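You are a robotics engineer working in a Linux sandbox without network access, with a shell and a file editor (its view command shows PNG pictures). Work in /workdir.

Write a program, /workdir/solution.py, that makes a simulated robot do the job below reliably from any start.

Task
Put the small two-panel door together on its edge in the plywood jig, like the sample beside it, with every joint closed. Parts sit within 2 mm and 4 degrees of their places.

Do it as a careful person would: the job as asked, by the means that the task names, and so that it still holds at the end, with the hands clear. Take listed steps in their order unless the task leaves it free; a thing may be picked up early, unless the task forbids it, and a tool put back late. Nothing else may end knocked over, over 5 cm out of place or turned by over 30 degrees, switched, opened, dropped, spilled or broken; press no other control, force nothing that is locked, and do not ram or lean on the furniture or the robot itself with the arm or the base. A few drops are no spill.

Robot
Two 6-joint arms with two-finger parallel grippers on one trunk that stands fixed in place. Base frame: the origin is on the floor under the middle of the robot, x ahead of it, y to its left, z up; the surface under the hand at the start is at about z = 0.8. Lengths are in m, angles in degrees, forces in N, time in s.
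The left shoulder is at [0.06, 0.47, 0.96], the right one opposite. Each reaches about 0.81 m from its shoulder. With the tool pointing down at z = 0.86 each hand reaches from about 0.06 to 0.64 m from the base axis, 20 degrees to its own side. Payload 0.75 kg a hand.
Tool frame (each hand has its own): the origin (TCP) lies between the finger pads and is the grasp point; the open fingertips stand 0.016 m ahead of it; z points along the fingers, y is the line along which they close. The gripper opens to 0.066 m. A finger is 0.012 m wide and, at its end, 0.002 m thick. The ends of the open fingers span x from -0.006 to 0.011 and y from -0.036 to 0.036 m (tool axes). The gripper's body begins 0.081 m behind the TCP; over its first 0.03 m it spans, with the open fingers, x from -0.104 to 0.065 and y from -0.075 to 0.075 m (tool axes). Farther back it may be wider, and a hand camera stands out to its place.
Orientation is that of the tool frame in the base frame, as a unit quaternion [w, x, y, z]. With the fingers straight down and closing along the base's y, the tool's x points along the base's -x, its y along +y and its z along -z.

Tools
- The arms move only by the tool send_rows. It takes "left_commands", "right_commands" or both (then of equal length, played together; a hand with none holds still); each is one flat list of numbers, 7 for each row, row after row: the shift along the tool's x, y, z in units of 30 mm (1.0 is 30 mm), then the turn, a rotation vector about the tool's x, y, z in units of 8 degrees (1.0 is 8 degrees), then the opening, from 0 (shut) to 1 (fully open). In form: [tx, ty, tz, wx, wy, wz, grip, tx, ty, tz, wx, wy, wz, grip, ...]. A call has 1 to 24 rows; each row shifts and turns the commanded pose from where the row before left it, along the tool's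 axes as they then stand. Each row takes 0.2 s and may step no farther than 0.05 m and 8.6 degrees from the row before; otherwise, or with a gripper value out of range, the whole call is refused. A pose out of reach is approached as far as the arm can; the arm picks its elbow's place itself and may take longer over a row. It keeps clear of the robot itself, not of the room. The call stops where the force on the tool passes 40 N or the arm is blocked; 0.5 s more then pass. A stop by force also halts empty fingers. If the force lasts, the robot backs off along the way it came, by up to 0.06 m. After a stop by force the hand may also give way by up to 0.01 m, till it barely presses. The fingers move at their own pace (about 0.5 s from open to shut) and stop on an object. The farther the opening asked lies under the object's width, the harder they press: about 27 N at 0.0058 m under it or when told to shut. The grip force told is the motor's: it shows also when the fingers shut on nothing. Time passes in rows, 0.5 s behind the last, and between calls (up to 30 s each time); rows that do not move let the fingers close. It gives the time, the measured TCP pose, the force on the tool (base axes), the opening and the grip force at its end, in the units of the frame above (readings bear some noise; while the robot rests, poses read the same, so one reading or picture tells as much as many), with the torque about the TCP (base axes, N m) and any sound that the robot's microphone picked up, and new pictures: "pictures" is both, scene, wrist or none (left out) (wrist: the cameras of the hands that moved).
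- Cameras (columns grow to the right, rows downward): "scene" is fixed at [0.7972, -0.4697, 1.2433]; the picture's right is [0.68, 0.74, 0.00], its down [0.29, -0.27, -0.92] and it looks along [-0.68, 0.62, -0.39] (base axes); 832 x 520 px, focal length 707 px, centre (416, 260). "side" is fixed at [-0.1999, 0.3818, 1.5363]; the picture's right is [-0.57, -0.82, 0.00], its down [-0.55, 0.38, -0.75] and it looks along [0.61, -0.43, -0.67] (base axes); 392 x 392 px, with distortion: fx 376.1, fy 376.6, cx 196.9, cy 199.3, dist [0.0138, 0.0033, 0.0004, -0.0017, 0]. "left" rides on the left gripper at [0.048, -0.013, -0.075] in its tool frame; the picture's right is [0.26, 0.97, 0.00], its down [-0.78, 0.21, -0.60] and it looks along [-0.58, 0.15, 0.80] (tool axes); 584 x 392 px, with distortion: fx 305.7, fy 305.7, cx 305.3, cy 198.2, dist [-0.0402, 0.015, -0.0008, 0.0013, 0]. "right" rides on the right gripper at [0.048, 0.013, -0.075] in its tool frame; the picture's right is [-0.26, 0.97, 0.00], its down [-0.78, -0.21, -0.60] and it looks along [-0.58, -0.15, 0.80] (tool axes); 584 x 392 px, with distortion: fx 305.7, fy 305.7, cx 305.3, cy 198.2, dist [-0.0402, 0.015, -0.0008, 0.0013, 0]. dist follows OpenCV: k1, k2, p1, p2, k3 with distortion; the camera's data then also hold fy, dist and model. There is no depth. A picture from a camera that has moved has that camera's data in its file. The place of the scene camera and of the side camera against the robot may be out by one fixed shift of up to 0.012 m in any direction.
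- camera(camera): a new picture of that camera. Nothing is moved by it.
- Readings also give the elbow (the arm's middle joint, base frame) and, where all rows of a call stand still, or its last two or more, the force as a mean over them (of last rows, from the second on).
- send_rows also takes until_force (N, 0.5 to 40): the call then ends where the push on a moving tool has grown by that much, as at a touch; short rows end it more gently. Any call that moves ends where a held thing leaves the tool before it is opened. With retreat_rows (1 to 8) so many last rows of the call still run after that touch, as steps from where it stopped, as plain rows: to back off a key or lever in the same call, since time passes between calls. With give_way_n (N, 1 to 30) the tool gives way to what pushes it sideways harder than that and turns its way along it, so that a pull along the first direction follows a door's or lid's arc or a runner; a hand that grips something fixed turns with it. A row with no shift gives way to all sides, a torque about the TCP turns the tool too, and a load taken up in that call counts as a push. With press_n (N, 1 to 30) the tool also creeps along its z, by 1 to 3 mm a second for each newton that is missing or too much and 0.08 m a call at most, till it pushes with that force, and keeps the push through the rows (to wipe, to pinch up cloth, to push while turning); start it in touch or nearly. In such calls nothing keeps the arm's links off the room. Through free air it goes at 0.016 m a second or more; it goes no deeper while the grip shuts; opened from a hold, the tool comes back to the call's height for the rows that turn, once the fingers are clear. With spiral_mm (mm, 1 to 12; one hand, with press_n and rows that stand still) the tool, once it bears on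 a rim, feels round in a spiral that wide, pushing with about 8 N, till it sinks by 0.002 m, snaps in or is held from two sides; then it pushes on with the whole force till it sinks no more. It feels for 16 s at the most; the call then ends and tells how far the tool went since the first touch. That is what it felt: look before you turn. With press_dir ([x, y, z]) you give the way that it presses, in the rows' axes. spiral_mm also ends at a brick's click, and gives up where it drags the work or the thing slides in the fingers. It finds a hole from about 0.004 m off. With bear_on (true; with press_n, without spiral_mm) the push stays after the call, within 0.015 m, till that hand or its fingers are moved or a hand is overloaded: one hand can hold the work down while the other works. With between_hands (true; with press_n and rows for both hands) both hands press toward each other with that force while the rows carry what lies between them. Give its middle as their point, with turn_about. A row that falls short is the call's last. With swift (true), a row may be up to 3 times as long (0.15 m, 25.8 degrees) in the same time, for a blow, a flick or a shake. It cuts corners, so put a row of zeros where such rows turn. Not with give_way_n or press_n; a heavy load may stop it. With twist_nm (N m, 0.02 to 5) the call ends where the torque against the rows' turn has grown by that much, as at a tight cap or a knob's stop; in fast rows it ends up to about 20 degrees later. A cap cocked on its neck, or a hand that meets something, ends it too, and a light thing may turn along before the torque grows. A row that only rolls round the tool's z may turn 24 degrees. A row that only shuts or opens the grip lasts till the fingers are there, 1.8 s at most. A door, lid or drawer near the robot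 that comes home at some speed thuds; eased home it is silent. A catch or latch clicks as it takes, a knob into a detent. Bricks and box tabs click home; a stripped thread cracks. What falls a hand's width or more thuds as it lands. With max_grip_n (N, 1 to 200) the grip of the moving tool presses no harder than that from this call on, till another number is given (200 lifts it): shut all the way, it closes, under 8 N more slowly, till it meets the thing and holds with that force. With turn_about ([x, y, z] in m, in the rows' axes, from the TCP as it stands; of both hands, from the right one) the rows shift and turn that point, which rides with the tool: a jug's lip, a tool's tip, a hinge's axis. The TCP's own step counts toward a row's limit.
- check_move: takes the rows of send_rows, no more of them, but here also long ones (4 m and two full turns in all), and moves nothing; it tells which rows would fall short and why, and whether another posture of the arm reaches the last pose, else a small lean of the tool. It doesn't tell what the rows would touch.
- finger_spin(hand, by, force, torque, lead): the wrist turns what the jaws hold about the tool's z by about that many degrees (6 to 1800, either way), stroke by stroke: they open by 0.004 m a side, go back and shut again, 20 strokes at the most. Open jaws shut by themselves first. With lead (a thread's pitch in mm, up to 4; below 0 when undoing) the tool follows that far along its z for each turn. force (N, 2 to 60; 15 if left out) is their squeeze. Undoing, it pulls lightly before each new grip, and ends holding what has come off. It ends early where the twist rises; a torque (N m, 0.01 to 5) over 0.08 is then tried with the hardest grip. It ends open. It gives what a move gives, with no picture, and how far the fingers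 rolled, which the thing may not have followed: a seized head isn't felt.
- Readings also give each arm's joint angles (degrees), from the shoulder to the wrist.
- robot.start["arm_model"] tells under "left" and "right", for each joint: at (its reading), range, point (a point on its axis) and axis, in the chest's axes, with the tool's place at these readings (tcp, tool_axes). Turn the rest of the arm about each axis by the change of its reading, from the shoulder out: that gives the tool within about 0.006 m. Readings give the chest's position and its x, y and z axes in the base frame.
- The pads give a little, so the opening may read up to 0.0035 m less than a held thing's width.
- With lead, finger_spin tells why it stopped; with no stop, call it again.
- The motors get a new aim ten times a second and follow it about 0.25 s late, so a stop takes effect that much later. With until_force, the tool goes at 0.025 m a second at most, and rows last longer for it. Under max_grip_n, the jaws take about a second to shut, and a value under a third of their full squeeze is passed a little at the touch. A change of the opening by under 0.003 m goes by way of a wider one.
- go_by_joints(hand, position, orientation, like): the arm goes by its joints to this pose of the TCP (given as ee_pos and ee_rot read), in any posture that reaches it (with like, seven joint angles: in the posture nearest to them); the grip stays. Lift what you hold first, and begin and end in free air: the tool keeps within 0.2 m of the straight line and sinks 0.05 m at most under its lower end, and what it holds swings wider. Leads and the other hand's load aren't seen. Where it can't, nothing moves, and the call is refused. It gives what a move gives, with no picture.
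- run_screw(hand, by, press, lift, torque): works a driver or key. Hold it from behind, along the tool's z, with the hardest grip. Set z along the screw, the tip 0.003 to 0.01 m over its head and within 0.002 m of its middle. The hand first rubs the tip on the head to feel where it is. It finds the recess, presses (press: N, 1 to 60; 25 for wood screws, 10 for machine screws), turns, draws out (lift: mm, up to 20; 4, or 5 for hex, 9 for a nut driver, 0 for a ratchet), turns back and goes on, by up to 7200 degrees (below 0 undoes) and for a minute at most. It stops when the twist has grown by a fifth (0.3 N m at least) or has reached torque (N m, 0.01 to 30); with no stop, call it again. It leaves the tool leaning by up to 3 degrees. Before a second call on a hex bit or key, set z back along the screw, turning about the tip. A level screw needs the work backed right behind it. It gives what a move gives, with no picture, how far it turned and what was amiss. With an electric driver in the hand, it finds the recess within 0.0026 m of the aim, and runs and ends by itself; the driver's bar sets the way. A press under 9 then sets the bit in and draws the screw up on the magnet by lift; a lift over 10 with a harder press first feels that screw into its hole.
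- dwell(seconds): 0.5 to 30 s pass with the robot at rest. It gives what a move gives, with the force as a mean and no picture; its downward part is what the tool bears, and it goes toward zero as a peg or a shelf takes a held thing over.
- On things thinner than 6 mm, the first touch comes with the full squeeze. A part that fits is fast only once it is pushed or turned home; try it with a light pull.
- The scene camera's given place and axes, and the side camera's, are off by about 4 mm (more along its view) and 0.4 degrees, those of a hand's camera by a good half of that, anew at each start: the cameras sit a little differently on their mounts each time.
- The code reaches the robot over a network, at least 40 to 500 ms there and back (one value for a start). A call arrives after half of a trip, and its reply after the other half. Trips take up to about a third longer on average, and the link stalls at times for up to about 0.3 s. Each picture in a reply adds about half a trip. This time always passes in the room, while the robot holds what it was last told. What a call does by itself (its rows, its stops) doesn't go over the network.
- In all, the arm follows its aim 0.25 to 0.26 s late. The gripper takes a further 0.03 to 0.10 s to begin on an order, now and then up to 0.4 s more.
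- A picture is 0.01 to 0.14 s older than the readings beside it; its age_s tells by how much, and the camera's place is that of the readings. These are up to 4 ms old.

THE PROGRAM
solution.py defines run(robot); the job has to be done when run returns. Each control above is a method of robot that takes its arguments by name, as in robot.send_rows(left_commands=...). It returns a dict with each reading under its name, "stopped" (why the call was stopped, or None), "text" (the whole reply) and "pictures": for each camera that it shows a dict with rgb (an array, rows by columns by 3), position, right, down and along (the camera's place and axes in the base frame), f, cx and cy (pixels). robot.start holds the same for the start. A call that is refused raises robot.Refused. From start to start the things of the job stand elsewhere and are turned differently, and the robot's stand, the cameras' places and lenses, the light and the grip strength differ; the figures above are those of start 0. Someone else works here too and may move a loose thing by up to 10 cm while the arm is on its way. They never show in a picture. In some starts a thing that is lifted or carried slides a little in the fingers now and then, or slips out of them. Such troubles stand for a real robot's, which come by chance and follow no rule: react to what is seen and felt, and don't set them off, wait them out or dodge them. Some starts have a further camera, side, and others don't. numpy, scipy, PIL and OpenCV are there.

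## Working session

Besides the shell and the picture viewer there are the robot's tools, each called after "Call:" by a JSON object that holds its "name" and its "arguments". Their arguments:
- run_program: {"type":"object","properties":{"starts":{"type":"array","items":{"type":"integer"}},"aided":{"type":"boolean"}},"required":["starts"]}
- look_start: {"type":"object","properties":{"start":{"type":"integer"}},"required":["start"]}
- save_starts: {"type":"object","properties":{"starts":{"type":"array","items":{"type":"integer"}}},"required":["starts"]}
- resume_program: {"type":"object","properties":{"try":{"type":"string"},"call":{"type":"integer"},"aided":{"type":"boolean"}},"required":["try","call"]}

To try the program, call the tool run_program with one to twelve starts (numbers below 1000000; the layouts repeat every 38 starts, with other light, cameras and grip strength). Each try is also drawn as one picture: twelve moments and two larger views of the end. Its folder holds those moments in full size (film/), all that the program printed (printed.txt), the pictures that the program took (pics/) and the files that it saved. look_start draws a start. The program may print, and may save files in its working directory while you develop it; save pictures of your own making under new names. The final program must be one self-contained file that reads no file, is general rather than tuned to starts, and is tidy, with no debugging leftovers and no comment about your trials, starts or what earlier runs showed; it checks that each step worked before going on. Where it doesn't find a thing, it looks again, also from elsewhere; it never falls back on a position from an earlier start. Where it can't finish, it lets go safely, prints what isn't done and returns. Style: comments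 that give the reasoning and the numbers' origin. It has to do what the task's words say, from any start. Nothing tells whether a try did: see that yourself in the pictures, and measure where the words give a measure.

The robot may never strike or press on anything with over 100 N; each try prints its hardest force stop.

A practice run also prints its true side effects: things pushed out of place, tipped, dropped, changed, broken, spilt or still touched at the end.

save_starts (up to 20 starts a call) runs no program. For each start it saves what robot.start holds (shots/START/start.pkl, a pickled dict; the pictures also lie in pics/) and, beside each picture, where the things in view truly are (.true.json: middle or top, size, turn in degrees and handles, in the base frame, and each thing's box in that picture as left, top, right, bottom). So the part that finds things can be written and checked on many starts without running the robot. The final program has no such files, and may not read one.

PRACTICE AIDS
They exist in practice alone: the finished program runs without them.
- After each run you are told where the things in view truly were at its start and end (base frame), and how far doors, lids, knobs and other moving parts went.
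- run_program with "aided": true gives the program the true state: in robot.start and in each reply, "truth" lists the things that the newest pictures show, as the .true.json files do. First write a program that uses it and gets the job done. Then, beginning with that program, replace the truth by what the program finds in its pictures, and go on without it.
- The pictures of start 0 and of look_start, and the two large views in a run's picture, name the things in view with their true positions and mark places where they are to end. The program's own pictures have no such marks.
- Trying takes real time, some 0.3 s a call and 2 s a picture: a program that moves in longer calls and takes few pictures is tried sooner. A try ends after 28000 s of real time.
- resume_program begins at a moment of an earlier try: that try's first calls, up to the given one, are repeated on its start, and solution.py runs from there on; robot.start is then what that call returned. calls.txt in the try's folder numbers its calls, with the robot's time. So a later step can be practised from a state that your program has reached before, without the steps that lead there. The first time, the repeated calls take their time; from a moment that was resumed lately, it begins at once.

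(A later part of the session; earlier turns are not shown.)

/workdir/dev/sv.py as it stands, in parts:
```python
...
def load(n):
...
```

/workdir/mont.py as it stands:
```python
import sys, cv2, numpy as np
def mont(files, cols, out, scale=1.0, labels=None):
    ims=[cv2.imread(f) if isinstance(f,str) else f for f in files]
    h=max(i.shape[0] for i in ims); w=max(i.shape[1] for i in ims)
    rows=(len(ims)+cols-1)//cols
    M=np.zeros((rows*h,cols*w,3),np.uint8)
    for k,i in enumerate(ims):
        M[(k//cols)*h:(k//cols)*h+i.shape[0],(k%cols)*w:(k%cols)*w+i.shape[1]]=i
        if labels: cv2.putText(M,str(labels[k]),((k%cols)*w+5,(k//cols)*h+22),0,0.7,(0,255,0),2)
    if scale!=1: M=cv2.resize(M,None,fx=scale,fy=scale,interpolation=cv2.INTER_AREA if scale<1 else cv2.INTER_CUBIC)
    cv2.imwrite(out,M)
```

View /workdir/runs/016_start1/film.png

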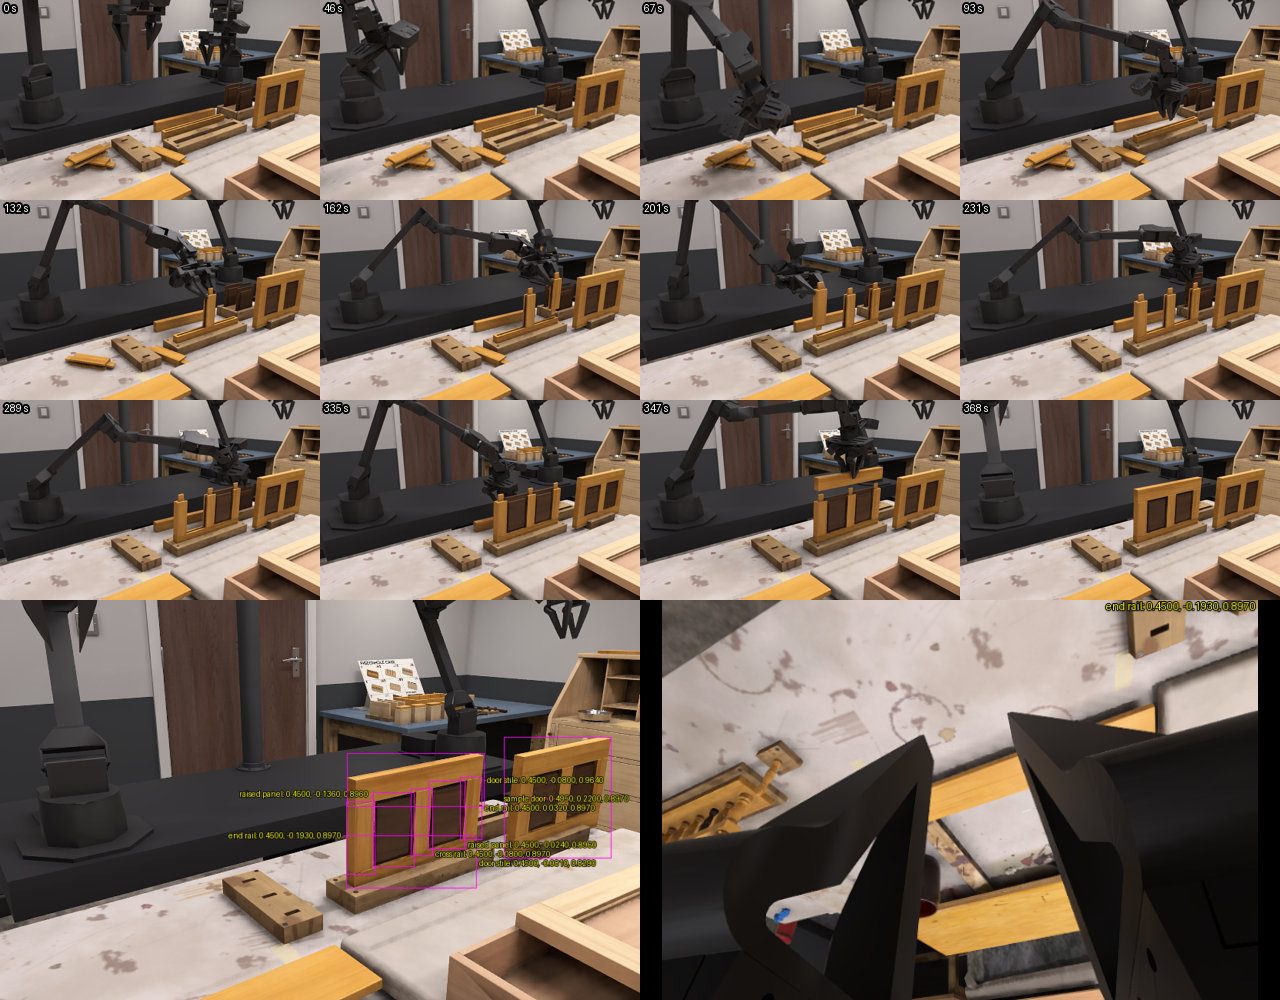

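```bash
cd /workdir; cat > lg.sh <<'E'
#!/bin/bash
# lg.sh RUNDIR [from to] : key lines, or all lines in a range of calls
if [ -n "$2" ]; then awk -v a=$2 -v b=$3 '($1+0>=a && $1+0<=b)' runs/$1/log.txt | sed 's/  */ /g; s/true yaw/yaw/; s/est tilt/est/' | cut -c1-190
else grep -E "plan|SETBACK|STOPPED|SOUND|END|WATCH|Error" runs/$1/log.txt | sed 's/  */ /g' | cut -c1-160 | awk '{k=$0; sub(/^ *[0-9]+ +[0-9]+/,"",k); if(k!=p) print; p=k}'; fi
E
chmod +x lg.sh; for n in 2 3 4 7 9; do echo == $n; ./lg.sh 016_start$n; done
```

```text
== 2
 rail#31 END_RAIL [ 8.75 -7.08] at [-27.02 -33.89 37.05] rv [102.82 2.58 3.32] ERR [-0.02 0.11 0.05] true yaw 94.0 tilt 77 est tilt 102.8
 rail#33 END_RAIL [ 2.3 -2.5] at [-376.22 62.76 9.23] rv [-89.89 4.71 -5.41] ERR [-0.22 -0.24 0.23] true yaw 84.0 tilt 90 est tilt 90.0
 14 0 plan bottom stile stile#30 4.44 right [rail#31] 
 22 85 plan bottom stile stile#30 0.44 right [] 
 37 126 plan cross rail rail#32 1.29 right [] 
 51 165 plan left rail rail#31 1.57 right [] 
 64 204 plan right rail rail#33 1.60 right [] 
 78 243 plan right panel panel#35 0.69 right [] 
103 309 plan left panel panel#34 1.34 right [] 
134 392 plan top stile stile#29 0.08 right [] 
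154 463 END cpu 41.72 
== 3
 rail#32 END_RAIL [ 0. -0.71] at [-227.21 -82.05 19.59] rv [16.83 91.62 42.36] ERR [-0.21 -0.05 0.59] true yaw -163.0 tilt 90 est tilt 90.3
 rail#33 END_RAIL [ 3. -2.5] at [-322.5 158.42 9.41] rv [ 88.21 -23.17 -24.09] ERR [-0.5 0.42 0.41] true yaw 60.0 tilt 90 est tilt 90.3
 17 66 plan bottom stile stile#29 0.45 right [] 
 31 105 plan right rail rail#33 1.33 right [] 
 45 143 plan cross rail rail#31 1.43 right [] 
 59 182 plan left rail rail#32 7.56 right [] 
 75 230 plan right panel panel#35 1.09 right [] 
 98 297 plan left panel panel#34 1.91 left [] 
121 367 plan top stile stile#30 0.12 right [] 
129 394 END cpu 37.30 
== 4
 rail#31 END_RAIL [ 0. -2.5] at [-176.11 42.24 9.36] rv [ -6.43 123.7 -123.29] ERR [-0.11 0.24 0.36] true yaw -83.0 tilt 90 est tilt 90.2
 rail#33 END_RAIL [ 0. -4.05] at [-252.82 -101.23 35.14] rv [-118.94 -0.24 -0.43] ERR [ 0.18 -0.23 0.14] true yaw 90.0 tilt 61 est tilt 118.9
 15 0 plan bottom stile stile#29 0.45 right [] 
 17 65 SETBACK the stile has moved 
 rail#31 END_RAIL [ 0. -2.5] at [-176.03 42.15 9.27] rv [ -8.12 124.17 -124.41] ERR [-0.03 0.15 0.27] true yaw -83.0 tilt 90 est tilt 89.9
 rail#33 END_RAIL [ 0. -4.05] at [-252.89 -101.33 35.36] rv [-118.87 -0.1 -0.02] ERR [ 0.11 -0.33 0.36] true yaw 90.0 tilt 61 est tilt 118.9
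 34 0 plan bottom stile stile#29 0.47 right [] 
 49 166 plan right rail rail#33 1.03 right [] 
 61 199 plan cross rail rail#32 4.18 right [] 
 78 243 plan left rail rail#31 9.68 right [] 
105 320 plan right panel panel#35 1.03 right [] 
133 393 plan left panel panel#34 2.17 left [] 
143 431 SETBACK the panel is not where it was 
143 431 SETBACK the left hand finds no place for the panel 
147 448 END cpu 42.62 
== 7
 rail#31 END_RAIL [10.18 -4.02] at [-188.78 -37.58 25.11] rv [ -53.06 -126.37 -112.74] ERR [0.22 0.42 0.11] true yaw -116.0 tilt 79 est tilt 101.1
 rail#32 END_RAIL [ 6. -2.93] at [-288.56 97.64 9.27] rv [ -5.37 124.74 -124.67] ERR [-0.56 -0.36 0.27] true yaw 95.0 tilt 90 est tilt 90.0
 26 114 plan bottom stile stile#29 0.52 right [] 
 48 167 plan cross rail rail#33 1.26 right [] 
173 459 SETBACK the rail does not go in 
178 474 SETBACK the rail is not where it was put down 
 rail#31 END_RAIL [10.18 -4.02] at [-188.66 -37.63 25.15] rv [ -53.72 -125.71 -112.51] ERR [0.34 0.37 0.15] true yaw -116.0 tilt 79 est tilt 101.0
 rail#33 END_RAIL [ 3. -5.] at [-441.62 -6.83 9.45] rv [-79.89 -49.48 47.71] ERR [-0.62 0.17 0.45] true yaw 153.0 tilt 90 est tilt 90.4
193 539 plan right rail rail#33 1.21 right [] 
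205 579 plan left rail rail#31 1.92 right [] 
231 643 plan cross rail rail#32 3.52 right [] 
255 703 plan left panel panel#35 1.01 left [] 
291 800 plan right panel panel#34 3.39 right [] 
314 867 plan top stile stile#30 0.22 right [] 
321 891 STOPPED stopped in row 10 (right hand): the held thing left the tool; the commanded pose is now the measured one t: 890.8 | left_ee_pos: [0.2991, 0.5131
321 891 SETBACK the right arm was stopped (stopped in row 10 (right hand): the held thing left the tool; the commanded pose is now the measured one) 
 rail#31 END_RAIL [10.18 -4.02] at [113.31 -0.51 97.28] rv [ -0.71 179.89 -0.18] ERR [0.31 0.49 0.28] true yaw -90.0 tilt 0 est tilt 179.8
 rail#33 END_RAIL [ 3. -5.] at [-111.74 -0.66 97.07] rv [179.89 -0.06 0.17] ERR [0.26 0.34 0.07] true yaw 90.0 tilt 0 est tilt 179.8
336 0 plan top stile stile#30 5.18 left [] 
WATCHDOG
== 9
 rail#32 END_RAIL [-0.01 -1.49] at [-255.61 -71.53 9.35] rv [ 72.8 -63.05 -62.09] ERR [-0.61 -0.53 0.35] true yaw 9.0 tilt 90 est tilt 90.0
 rail#33 END_RAIL [3. 0.] at [-322.44 83.91 9. ] rv [ 16.48 118.7 118.54] ERR [-0.44 -0.09 -0. ] true yaw -106.0 tilt 90 est tilt 90.0
 17 65 plan bottom stile stile#30 4.53 right [rail#31] 
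 28 98 plan bottom stile stile#30 0.53 right [] 
 42 132 plan cross rail rail#31 1.02 right [] 
 44 143 SETBACK the rail is not where it was 
 44 143 SETBACK the right arm has no clear way 
 45 177 END cpu 74.04 
```

```bash
cd /workdir; sed -i 's/grep -E "plan|SETBACK|STOPPED|SOUND|END|WATCH|Error"/grep -E " plan |SETBACK|STOPPED|SOUND|END cpu|WATCH|Error|Refused"/' lg.sh; echo == 9; ./lg.sh 016_start9 17 45 | head -40; echo == 4; ./lg.sh 016_start4 15 18;  ./lg.sh 016_start4 133 144 | head -14; echo == 7;  ./lg.sh 016_start7 48 75 | grep -v "stile#"
```

```text
== 9
 17 65 views [left 0.99] 
 17 65 stock [panel#34 panel#35 stile#29 stile#30 rail#31 rail#32 rail#33] 
 17 65 plan bottom stile stile#30 4.53 right [rail#31] 
 20 79 views [right 0.95] 
 20 79 track rail#31 0.90 1 True at [-180.21 11.02 27.51] rv [ -10.01 -145.68 100.7 ] ERR [-0.21 0.02 0.51] yaw 83.0 tilt 69 est 110.8
 21 82 grasp rail#31 right [ 0.37 -0.31 1.26] [-0.1 0.04 -0.99] [[ 0. 0. -34.]] 0.03 
 23 86 views [right 0.98] 
 23 86 track rail#31 0.85 1 True at [-179.89 10.16 72.06] rv [ -10.15 -145.3 100.7 ] ERR [0.11 0.16 0.06] yaw 83.0 tilt 69 est 110.6
 28 98 views [right 0.99] 
 28 98 track rail#31 0.79 6 True at [-491.33 4.44 9.52] rv [-75.87 57.78 -57.31] ERR [-0.33 0.44 0.52] yaw -164.0 tilt 90 est 90.1
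 28 98 plan bottom stile stile#30 0.53 right [] 
 30 107 views [right 0.94] 
 30 107 track stile#30 0.99 1 True at [-35.49 65.85 17.58] rv [ -0.04 -0.2 -178.78] ERR [-0.49 -0.15 0.58] yaw -89.0 tilt 0 est 0.1
 31 110 grasp stile#30 right [-1.1 -0. -0.65] [-0. 0.13 -0.99] [[ 0. 0. 11.]] 0.02 
 33 114 views [right 0.92] 
 33 114 track stile#30 0.98 1 True at [-35.87 65.75 62.47] rv [ -0.04 -0.24 -178.66] ERR [0.13 0.75 0.47] yaw -89.0 tilt 0 est 0.2
 33 114 deliver right [0.58 0.3 ] 
 34 117 views [right 0.82] 
 34 117 track stile#30 0.93 1 True at [-1. -0.21 60.66] rv [ -0.14 -0.4 179.95] ERR [-0. 0.79 0.66] yaw -90.0 tilt 0 est 0.3
 34 117 see stile#30 [ 0.24 -0.98 31.36 0.02 -0.98 30.96] 0.33 
 38 125 peck stile#30 15.60 1.20 0.83 [5.02 5.08] -5.64 
 39 126 push stile#30 -5.00 [ 0.07 0.98 0.15 0.44 0.98 -0.06] 0 
 40 127 views [right 0.89] 
 40 127 track stile#30 0.97 1 True at [ 0.3 -0.52 29.7 ] rv [ 0.07 0.04 179.99] ERR [-0.7 -0.52 0.7 ] yaw -90.0 tilt 0 est 0.0
 40 127 see stile#30 [0.56 0.29 0.11 0.5 0.29 0.29] 0.33 
 42 132 views [right 0.94] 
 42 132 track stile#30 0.96 1 True at [ 0.07 -0.47 29.78] rv [ 0.13 -0.58 179.99] ERR [-0.93 -0.47 0.78] yaw -90.0 tilt 0 est 0.4
 42 132 placed bottom stile stile#30 0.47 at [ 0.07 -0.47 29.78] rv [ 0.13 -0.58 179.99] ERR [-0.93 -0.47 0.78] yaw -90.0 tilt 0 est 0.4
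 42 132 plan cross rail rail#31 1.02 right [] 
 44 143 views [right 0.00] 
 44 143 track rail#31 0.67 6 False at [-491.28 4.59 9.56] rv [-75.89 57.79 -57.33] ERR [-76.28 37.59 0.56] yaw -164.0 tilt 90 est 90.1
 44 143 SETBACK the rail is not where it was 
 44 143 SETBACK the right arm has no clear way 
 44 143 SETBACK the right arm has no clear way 
 44 143 SETBACK the right arm has no clear way 
 44 143 SETBACK the right arm has no clear way 
 44 143 SETBACK the right arm has no clear way 
 44 143 SETBACK the right arm has no clear way 
 44 143 SETBACK the right arm has no clear way 
 44 143 SETBACK the right arm has no clear way 
== 4
 15 0 track panel#34 0.80 1 True at [251.09 62.26 61.04] rv [ 0.33 -0.22 -0.01] ERR [1.09 0.26 0.04] yaw -90.0 tilt 0 est 0.4
 15 0 track panel#35 0.80 1 True at [251.82 118.26 62.35] rv [ 0.08 -1.26 -0.22] ERR [1.82 0.26 1.35] yaw -90.0 tilt 0 est 1.3
 15 0 candidate stile 0.92 [308.11 -60.33 817.53] 
 15 0 candidate stile 0.98 [239.7 -90.31 817.25] 
 15 0 candidate rail 0.93 [ 349.85 -255.25 809.35] 
 15 0 candidate rail 0.90 [ 242.9 -330.72 808.71] 
 15 0 candidate rail 0.97 [ 492.97 -332.32 835.14] 
 15 0 stock [panel#34 panel#35 stile#29 stile#30 rail#31 rail#32 rail#33] 
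 15 0 plan bottom stile stile#29 0.45 right [] 
 17 65 views [right 0.95] 
 17 65 track stile#29 0.99 6 True at [47.37 80.19 17.86] rv [ -0.07 0.33 175.92] ERR [-0.63 0.19 0.86] yaw 86.0 tilt 0 est 0.2
 17 65 SETBACK the stile has moved 
133 393 views [right 0.78] 
133 393 track panel#35 0.92 1 True at [-55.02 -0.13 95.48] rv [ 0.08 -1.48 -0.05] ERR [-0.02 0.87 -0.52] yaw -90.0 tilt 0 est 1.5
133 393 placed right panel panel#35 0.14 at [-55.02 -0.13 95.48] rv [ 0.08 -1.48 -0.05] ERR [-0.02 0.87 -0.52] yaw -90.0 tilt 0 est 1.5
133 393 plan left panel panel#34 2.17 left [] 
136 407 views [left 0.90] 
136 407 track panel#34 0.79 3 True at [244.42 61.86 58.7 ] rv [-0.38 1.42 -0.3 ] ERR [-5.58 -0.14 -2.3 ] yaw -90.0 tilt 0 est 1.5
137 410 grasp panel#34 left [-0.64 -0.65 -0.28] [ 0. -0.52 -0.85] [[ 0. 0. 30.]] 0.01 
139 414 views [left 0.88] 
139 414 track panel#34 0.63 6 True at [241.76 62.25 102.2 ] rv [-0.65 4.27 1.39] ERR [-8.24 2.25 -1.8 ] yaw -90.0 tilt 1 est 4.3
139 414 deliver left [inf inf inf inf] 
143 431 views [right 1.00] 
143 431 track panel#34 0.52 6 False at [225.84 114.17 154.61] rv [121.65 30.78 69. ] ERR [-6.16 -5.83 -2.39] yaw -43.0 tilt 116 est 112.5
143 431 SETBACK the panel is not where it was 
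143 431 SETBACK the left hand finds no place for the panel 
== 7
 48 167 views [right 0.98] 
 48 167 plan cross rail rail#33 1.26 right [] 
 49 175 views [right 1.00] 
 49 175 track rail#33 0.87 1 True at [-328.07 10.05 9.66] rv [ -24.01 113.1 -112.76] ERR [-1.07 0.05 0.66] yaw -65.0 tilt 90 est 89.9
 50 178 grasp rail#33 right [ 0.53 0.08 -0.62] [-0.24 -0.09 -0.97] [[ 0. -3. 20.]] 0.03 
 52 183 views [right 1.00] 
 52 183 track rail#33 0.83 6 True at [-328.78 9.91 54.54] rv [ -24.2 113.34 -113.63] ERR [-0.78 -0.09 0.54] yaw -65.0 tilt 90 est 89.8
 52 183 deliver right [ inf inf inf 0.75] 
 54 191 views [right 0.00] 
 54 191 track rail#33 0.77 6 True at [ 0.59 0.12 131.67] rv [ 0.38 -0.75 179. ] ERR [-0.41 0.12 0.67] yaw -91.0 tilt 180 est 0.5
 54 191 see rail#33 [-0.95 0.33 34.63 -1.23 0.33 34.71] 0.44 
 56 196 peck rail#33 19.00 0.70 0.46 [3.27 3.32] -7.86 
 58 200 push rail#33 0.55 [3.99 0.98 8.86 4.06 0.98 8.82] 1 
 60 205 push rail#33 0.69 [3.3 0.86 8.77 3.3 0.86 8.8 ] 2 
 62 210 push rail#33 0.69 [3.17 1.1 8.57 3.3 1.1 8.53] 3 
 63 211 views [right 0.00] 
 63 211 track rail#33 0.71 6 True at [ 0.79 -1.42 105.51] rv [ -1.05 2.62 -179.32] ERR [-0.21 -0.42 -0.49] yaw -89.0 tilt 179 est 1.8
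 63 211 see rail#33 [-0.9 0.04 8.44 -0.65 0.05 8.64] 0.46 
 65 215 views [right 0.00] 
 65 215 track rail#33 0.77 6 True at [ 0.67 -1.39 122.14] rv [ -0.6 2.43 -179.14] ERR [-0.33 0.61 0.14] yaw -89.0 tilt 179 est 1.6
 65 215 see rail#33 [-0.61 0.32 25.11 -0.31 0.32 25.22] 0.48 
 67 220 peck rail#33 19.00 0.70 0.60 [5.02 5.01] -7.92 
 69 225 push rail#33 0.23 [3.68 0.94 8.59 3.71 0.94 8.63] 1 
 71 230 push rail#33 0.55 [3.07 0.69 8.31 3.11 0.69 8.27] 2 
 73 235 push rail#33 0.32 [3.58 0.72 8.27 3.64 0.72 8.19] 3 
 74 236 views [right 0.00] 
 74 236 track rail#33 0.71 6 True at [ 0.85 -1.76 105.34] rv [ -0.52 -3.1 179.87] ERR [ 0.85 0.24 -0.66] yaw -90.0 tilt 178 est 2.0
 74 236 see rail#33 [-0.48 1.41 8.44 -0.5 1.41 8.34] 0.44 
```

```bash
cd /workdir; ./lg.sh 016_start7 314 341 | grep -v "rail#3[123] [01]\.[0-9]* [136] True" | cut -c1-170 | head -40; python - <<'E'
import cv2
from mont import mont
r='runs/016_start4/'
a=cv2.imread(r+'ov/136_left.jpg'); b=cv2.imread(r+'ov/139_left.jpg')
mont([a,b],1,'v/a.jpg',1.0)
E
```

```text
314 867 views [right 0.92] 
314 867 track panel#34 0.70 3 True at [-55.17 -0.64 98.09] rv [-0.18 1.41 0.45] ERR [-0.17 0.36 2.09] yaw -90.0 tilt 0 est 1.4
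314 867 placed right panel panel#34 2.70 at [-55.17 -0.64 98.09] rv [-0.18 1.41 0.45] ERR [-0.17 0.36 2.09] yaw -90.0 tilt 0 est 1.4
314 867 plan top stile stile#30 0.22 right [] 
317 880 views [right 0.89] 
317 880 track stile#30 0.99 1 True at [ 20.11 145.58 17.45] rv [ 5.34 -179.9 -0.25] ERR [ 0.11 -0.42 0.45] yaw -87.0 tilt 180 est 179.8
318 884 grasp stile#30 right [ 0.79 0.86 -0.96] [-0.02 0.26 -0.97] [[ 0. 0. -5.]] 0.02 
320 888 views [right 0.82] 
320 888 track stile#30 0.96 1 True at [ 20.55 144.49 61.98] rv [ 5.06 -179.67 -0.11] ERR [ 0.55 0.49 -0.02] yaw -87.0 tilt 180 est 179.7
320 888 deliver right [ inf 0.16] 
321 891 STOPPED stopped in row 10 (right hand): the held thing left the tool; the commanded pose is now the measured one t: 890.8 | left_ee_pos: [0.2991, 0.5131, 1.1629] 
321 891 SETBACK the right arm was stopped (stopped in row 10 (right hand): the held thing left the tool; the commanded pose is now the measured one) 
324 903 views [left 0.99] 
325 907 views [left 0.93] 
326 911 views [left 0.96] 
327 916 views [left 0.94] 
330 930 views [right 0.92] 
331 934 views [right 1.00] 
332 938 views [right 0.98] 
333 941 views [right 1.00] 
334 946 views [right 0.99] 
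336 0 track panel#34 0.69 1 True at [-55.07 -0.26 96.37] rv [0.08 0.55 0.21] ERR [-0.07 0.74 0.37] yaw -90.0 tilt 0 est 0.6
336 0 track panel#35 0.69 1 True at [57.65 -2.39 96.58] rv [ 0.59 2.92 179.77] ERR [ 0.65 -1.39 0.58] yaw 90.0 tilt 0 est 1.9
336 0 track stile#29 0.76 6 True at [ 0.71 -0.21 29.81] rv [0.85 0.02 0.02] ERR [ 0.71 -0.21 0.81] yaw -90.0 tilt 0 est 0.8
336 0 candidate stile 0.96 [268.7 9.68 808.89] 
336 0 stock [panel#34 panel#35 stile#29 rail#31 rail#32 rail#33 stile#30] 
336 0 plan top stile stile#30 5.18 left [] 
338 962 views [left 0.76] 
338 962 track stile#30 1.00 1 True at [ 46.09 134.49 9.03] rv [-89.97 0.5 -0.56] ERR [0.09 0.49 0.03] yaw -91.0 tilt 90 est 90.0
339 965 grasp stile#30 left [1.62 0.57 0.2 ] [-0. 0. -1.] [[30. -2. 0.]] 0.04 
```

View /workdir/v/a.jpg

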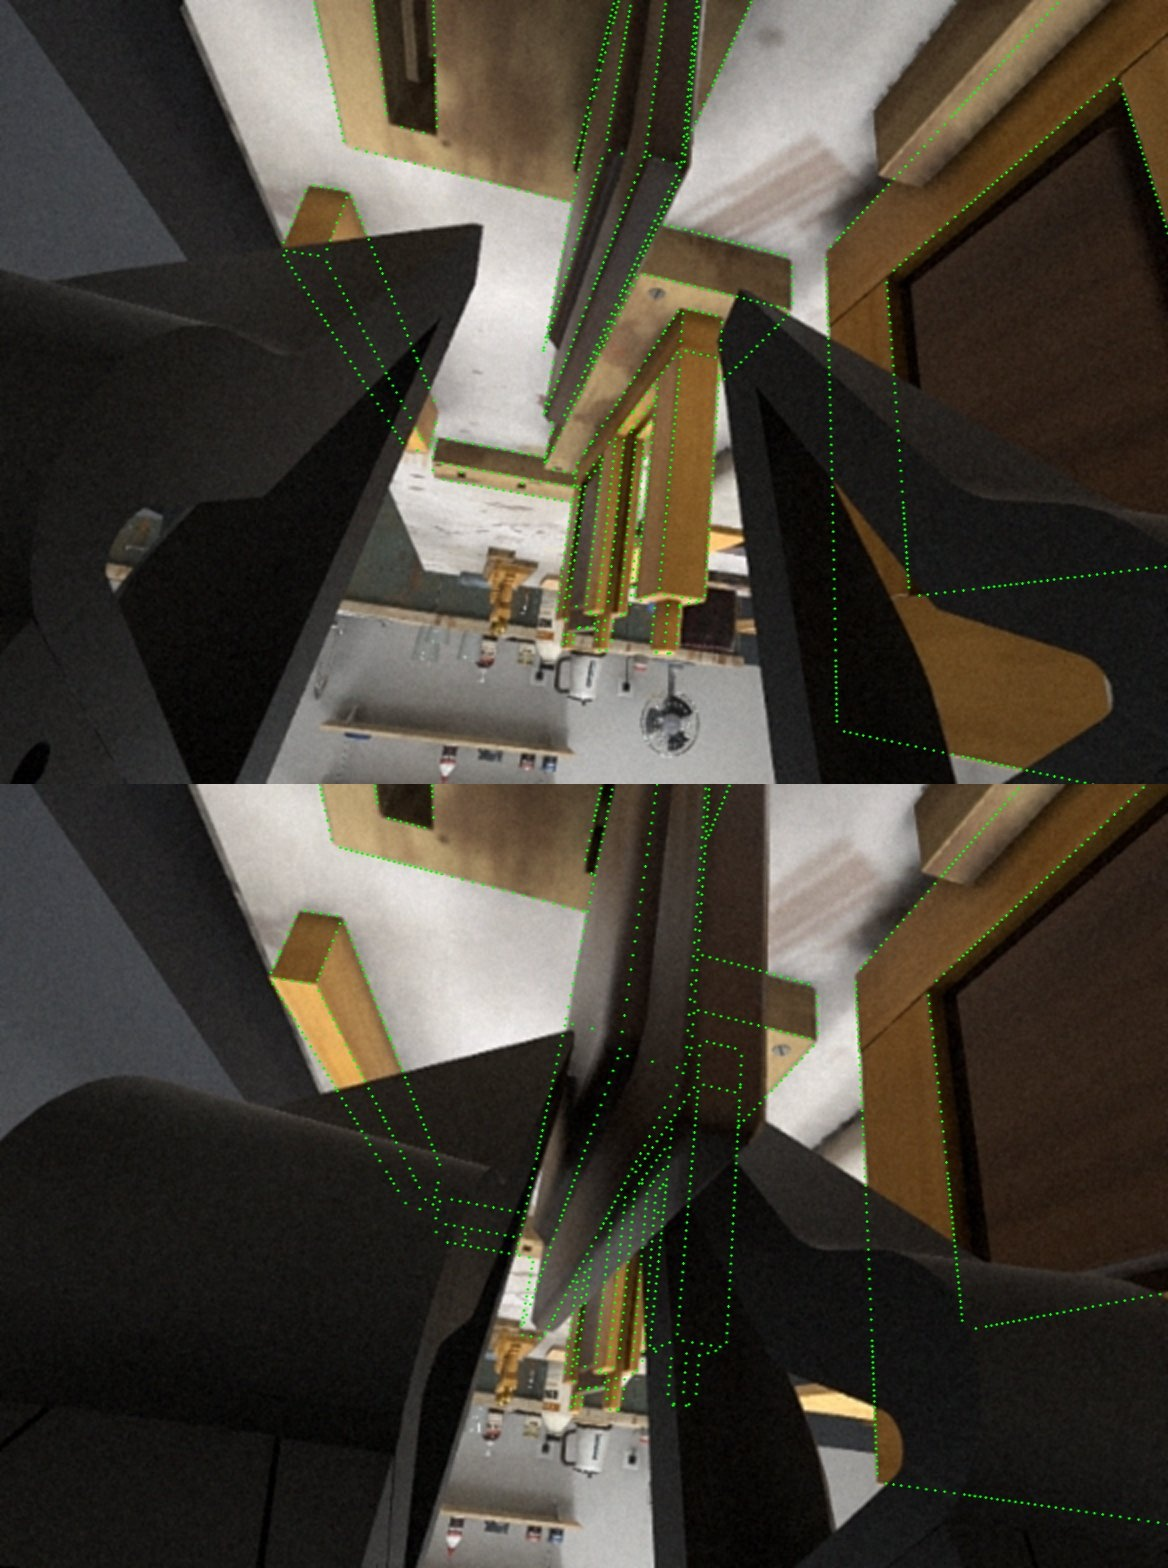

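```bash
cd /workdir; cat > crop.py <<'E'
import sys,cv2,numpy as np
from mont import mont
def crop(f,x,y,w,h,s=2,g=0.6):
    im=cv2.imread(f)[y:y+h,x:x+w]; im=np.uint8(255*(im/255.)**g); return cv2.resize(im,None,fx=s,fy=s,interpolation=cv2.INTER_CUBIC)
E
python - <<'E'
from crop import *
mont([cv2.imread('runs/016_start4/ov/136_scene.jpg'),cv2.imread('runs/016_start4/ov/143_scene.jpg'),cv2.imread('runs/016_start1/ov/077_scene.jpg'),cv2.imread('runs/016_start1/ov/098_scene.jpg')],2,'v/a.jpg',0.5)
E
```

```text
(no output)
```

View /workdir/v/a.jpg

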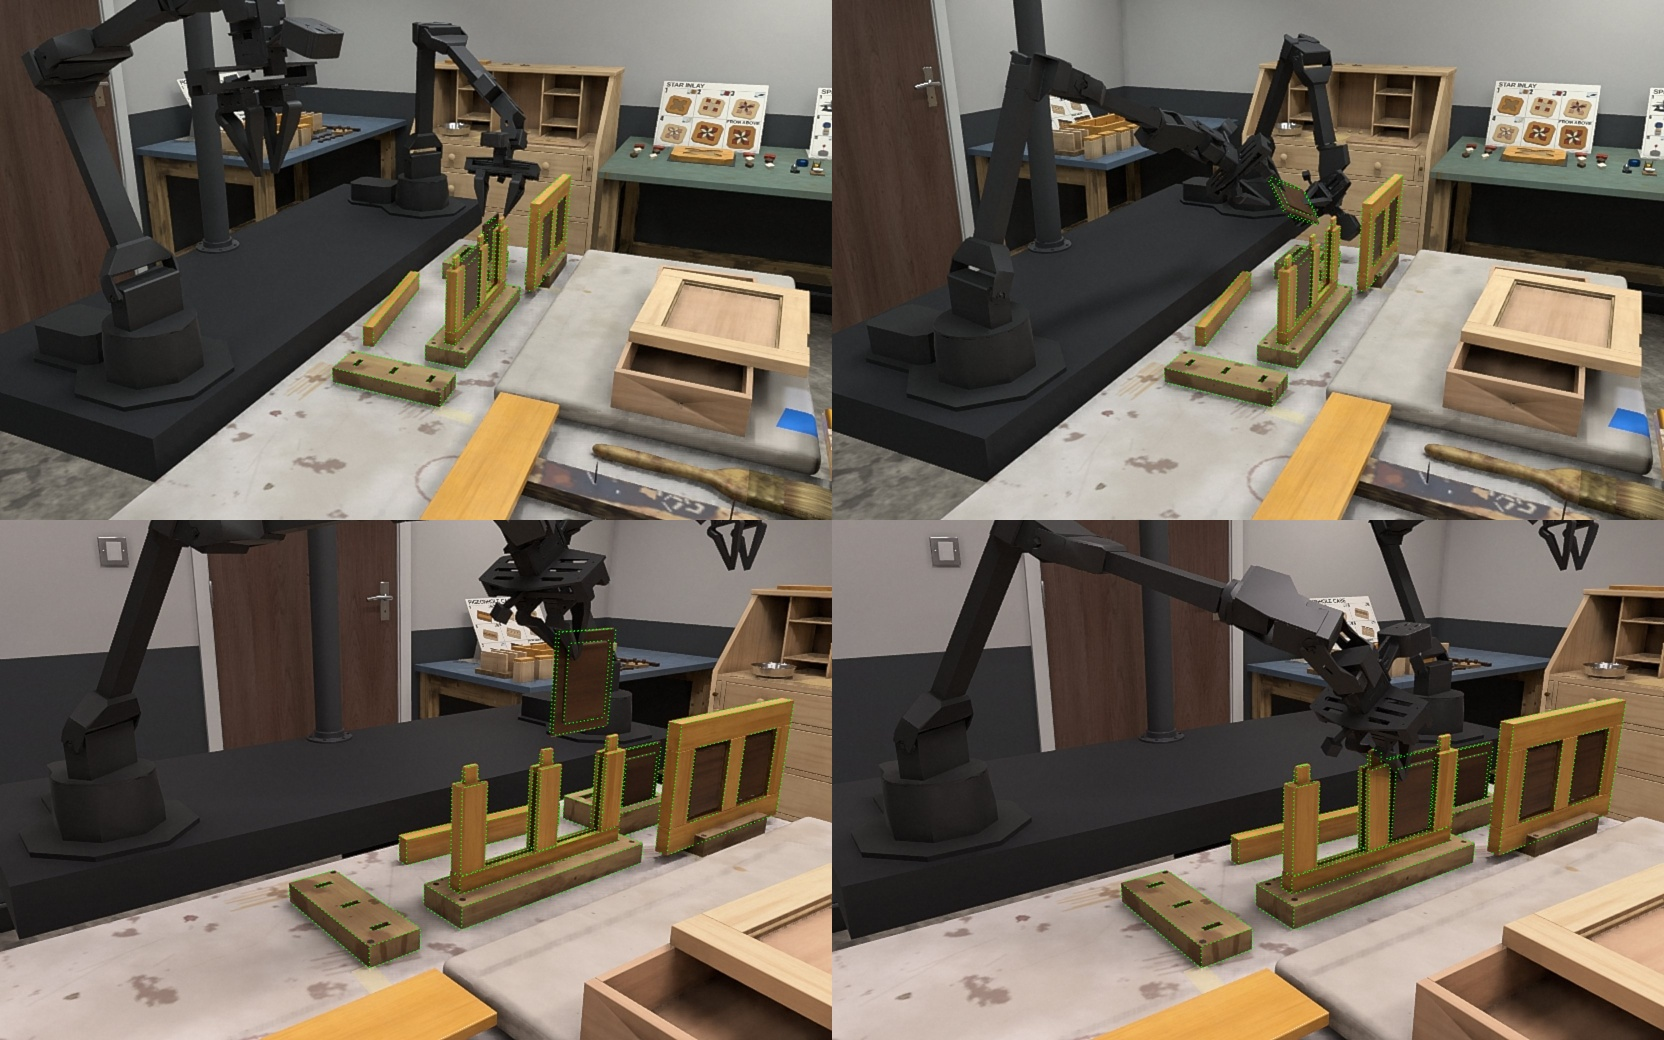

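```bash
cd /workdir; python - <<'E'
from crop import *
mont([crop('runs/016_start4/pics/136_left.png',200,0,250,260,3,.5),crop('runs/016_start4/pics/139_left.png',200,0,250,260,3,.5),crop('runs/016_start4/pics/143_right.png',170,0,250,260,3,.5),crop('runs/016_start1/pics/077_right.png',170,0,250,260,3,.5)],2,'v/a.jpg',0.9)
E
```

```text
[ WARN:0@0.009] global loadsave.cpp:275 findDecoder imread_('runs/016_start4/pics/136_left.png'): can't open/read file: check file path/integrity
Traceback (most recent call last):
  File "<stdin>", line 2, in <module>
  File "/workdir/crop.py", line 4, in crop
    im=cv2.imread(f)[y:y+h,x:x+w]; im=np.uint8(255*(im/255.)**g); return cv2.resize(im,None,fx=s,fy=s,interpolation=cv2.INTER_CUBIC)
       ~~~~~~~~~~~~~^^^^^^^^^^^^^
TypeError: 'NoneType' object is not subscriptable
```

View /workdir/v/a.jpg

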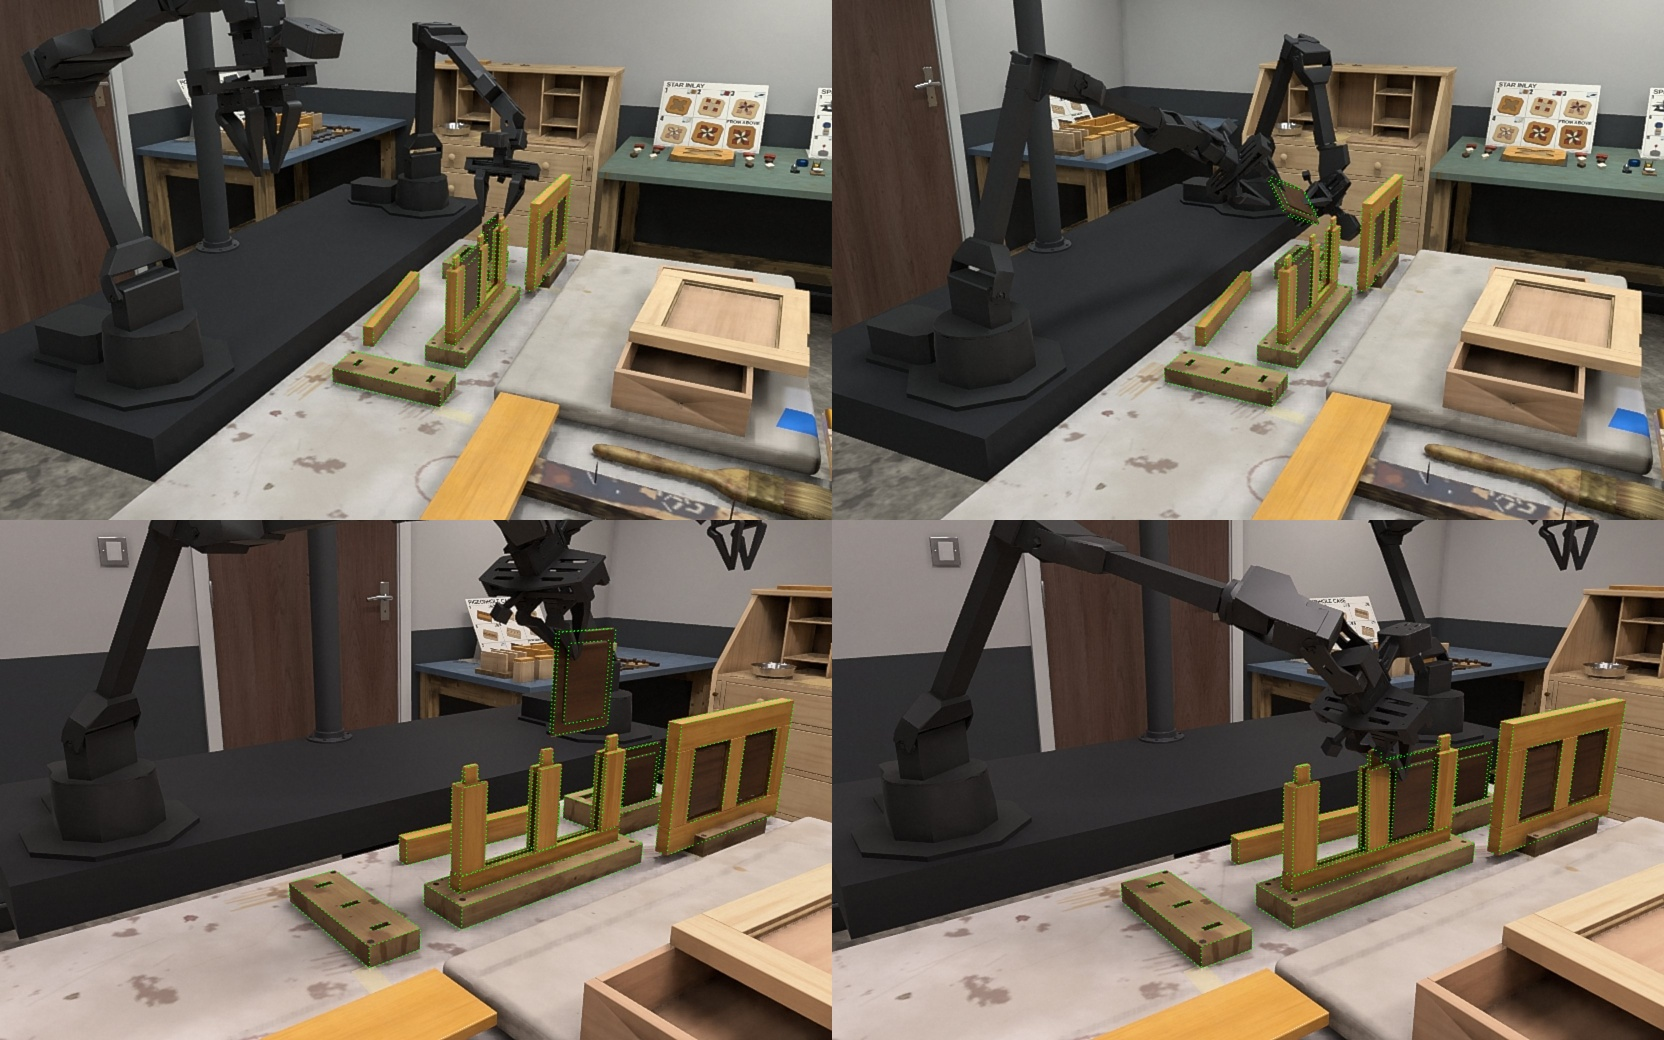

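```bash
cd /workdir; ls runs/016_start4/pics/*.png | xargs -n1 basename | tr '\n' ' ' | cut -c1-2500; echo; ls runs/016_start4/ov | tr '\n' ' '; grep -c . runs/016_start4/calls.txt; grep -c camera runs/016_start4/calls.txt
```

```text
000_left.png 000_right.png 000_scene.png 000_side.png 002_left.png 004_left.png 005_left.png 007_left.png 011_right.png 013_right.png 015_right.png 016_right.png 018_right.png 022_scene.png 025_right.png 025_scene.png 031_left.png 033_left.png 034_left.png 036_left.png 040_right.png 042_right.png 043_right.png 045_right.png 046_right.png 051_scene.png 053_right.png 053_scene.png 056_right.png 056_scene.png 058_right.png 058_scene.png 065_right.png 065_scene.png 067_right.png 067_scene.png 068_right.png 068_scene.png 071_right.png 071_scene.png 073_right.png 073_scene.png 077_right.png 077_scene.png 079_right.png 079_scene.png 081_right.png 081_scene.png 084_right.png 084_scene.png 086_right.png 086_scene.png 089_left.png 089_right.png 089_scene.png 094_left.png 094_right.png 094_scene.png 096_right.png 096_scene.png 101_right.png 101_scene.png 105_right.png 105_scene.png 108_left.png 108_scene.png 116_left.png 116_scene.png 118_left.png 118_scene.png 123_left.png 123_scene.png 125_left.png 125_scene.png 129_right.png 129_scene.png 133_right.png 133_scene.png 135_right.png 135_scene.png 138_left.png 138_right.png 138_scene.png 152_left.png 152_right.png 152_scene.png 154_right.png 154_scene.png 157_left.png 157_scene.png 160_left.png 160_scene.png 164_right.png 164_scene.png 

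017_right.jpg 017_scene.jpg 036_right.jpg 036_scene.jpg 039_right.jpg 039_scene.jpg 041_right.jpg 041_scene.jpg 047_right.jpg 047_scene.jpg 049_right.jpg 049_scene.jpg 050_right.jpg 050_scene.jpg 053_right.jpg 053_scene.jpg 055_right.jpg 055_scene.jpg 059_right.jpg 059_scene.jpg 061_right.jpg 061_scene.jpg 063_right.jpg 063_scene.jpg 066_right.jpg 066_scene.jpg 068_right.jpg 068_scene.jpg 071_left.jpg 071_right.jpg 071_scene.jpg 076_left.jpg 076_right.jpg 076_scene.jpg 078_right.jpg 078_scene.jpg 082_right.jpg 082_scene.jpg 086_right.jpg 086_scene.jpg 089_left.jpg 089_scene.jpg 096_left.jpg 096_scene.jpg 098_left.jpg 098_scene.jpg 103_left.jpg 103_scene.jpg 105_left.jpg 105_scene.jpg 109_right.jpg 109_scene.jpg 113_right.jpg 113_scene.jpg 115_right.jpg 115_scene.jpg 118_left.jpg 118_right.jpg 118_scene.jpg 131_left.jpg 131_right.jpg 131_scene.jpg 133_right.jpg 133_scene.jpg 136_left.jpg 136_scene.jpg 139_left.jpg 139_scene.jpg 143_right.jpg 143_scene.jpg 147
2
```

```bash
cd /workdir; cat > dev/rp.py <<'E'
"""Records of runs: replies with their pictures; a robot that replays them."""
import pickle,glob,cv2,os
def records(run):
    f=open(f'/workdir/runs/{run}/rec.pkl','rb'); out=[]
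    try:
        for _ in range(100000): out.append(pickle.load(f))
    except (EOFError,pickle.UnpicklingError): pass
    files={c:sorted(glob.glob(f'/workdir/runs/{run}/pics/*_{c}.png'),key=lambda f:int(os.path.basename(f).split('_')[0])) for c in('left','right','scene','side')}
    for _,_,o in out:
        for c,p in o['pictures'].items(): p['file']=files[c].pop(0) if files[c] else None
    return out
def loaded(o): return dict(o,pictures={c:dict(p,rgb=cv2.imread(p['file'])[...,::-1].copy()) for c,p in o['pictures'].items()})
def pic(run,n,cam): return records(run)[n][2]['pictures'][cam]['file']
class End(BaseException): pass
class Replay:
    Refused=RuntimeError
    def __init__(s,run,upto=10**9): s.rec=records(run); s.start=loaded(s.rec[0][2]); s.n=0; s.upto=upto; s.off=0
    def __getattr__(s,name):
        def f(**kw):
            s.n+=1
            if s.n>=len(s.rec) or s.n>s.upto: raise End
            nm,k,o=s.rec[s.n]
            if k!=kw and not s.off:
                import numpy as np
                if nm!=name or k.keys()!=kw.keys() or any(len(k[a])!=len(kw[a]) or np.abs(np.subtract(k[a],kw[a])).max()>1e-3 for a in k if 'comm' in a): s.off=s.n; print('diverged at',s.n)
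            return loaded(o)
        return f
E
python - <<'E'
import sys; sys.path.insert(0,'dev')
from crop import *
from rp import *
mont([crop(pic('016_start4',136,'left'),200,0,250,260,3,.5),crop(pic('016_start4',139,'left'),200,0,250,260,3,.5),crop(pic('016_start4',143,'right'),170,0,250,260,3,.5),crop(pic('016_start1',77,'right'),170,0,250,260,3,.5)],2,'v/a.jpg',0.9)
E
```

```text
(no output)
```

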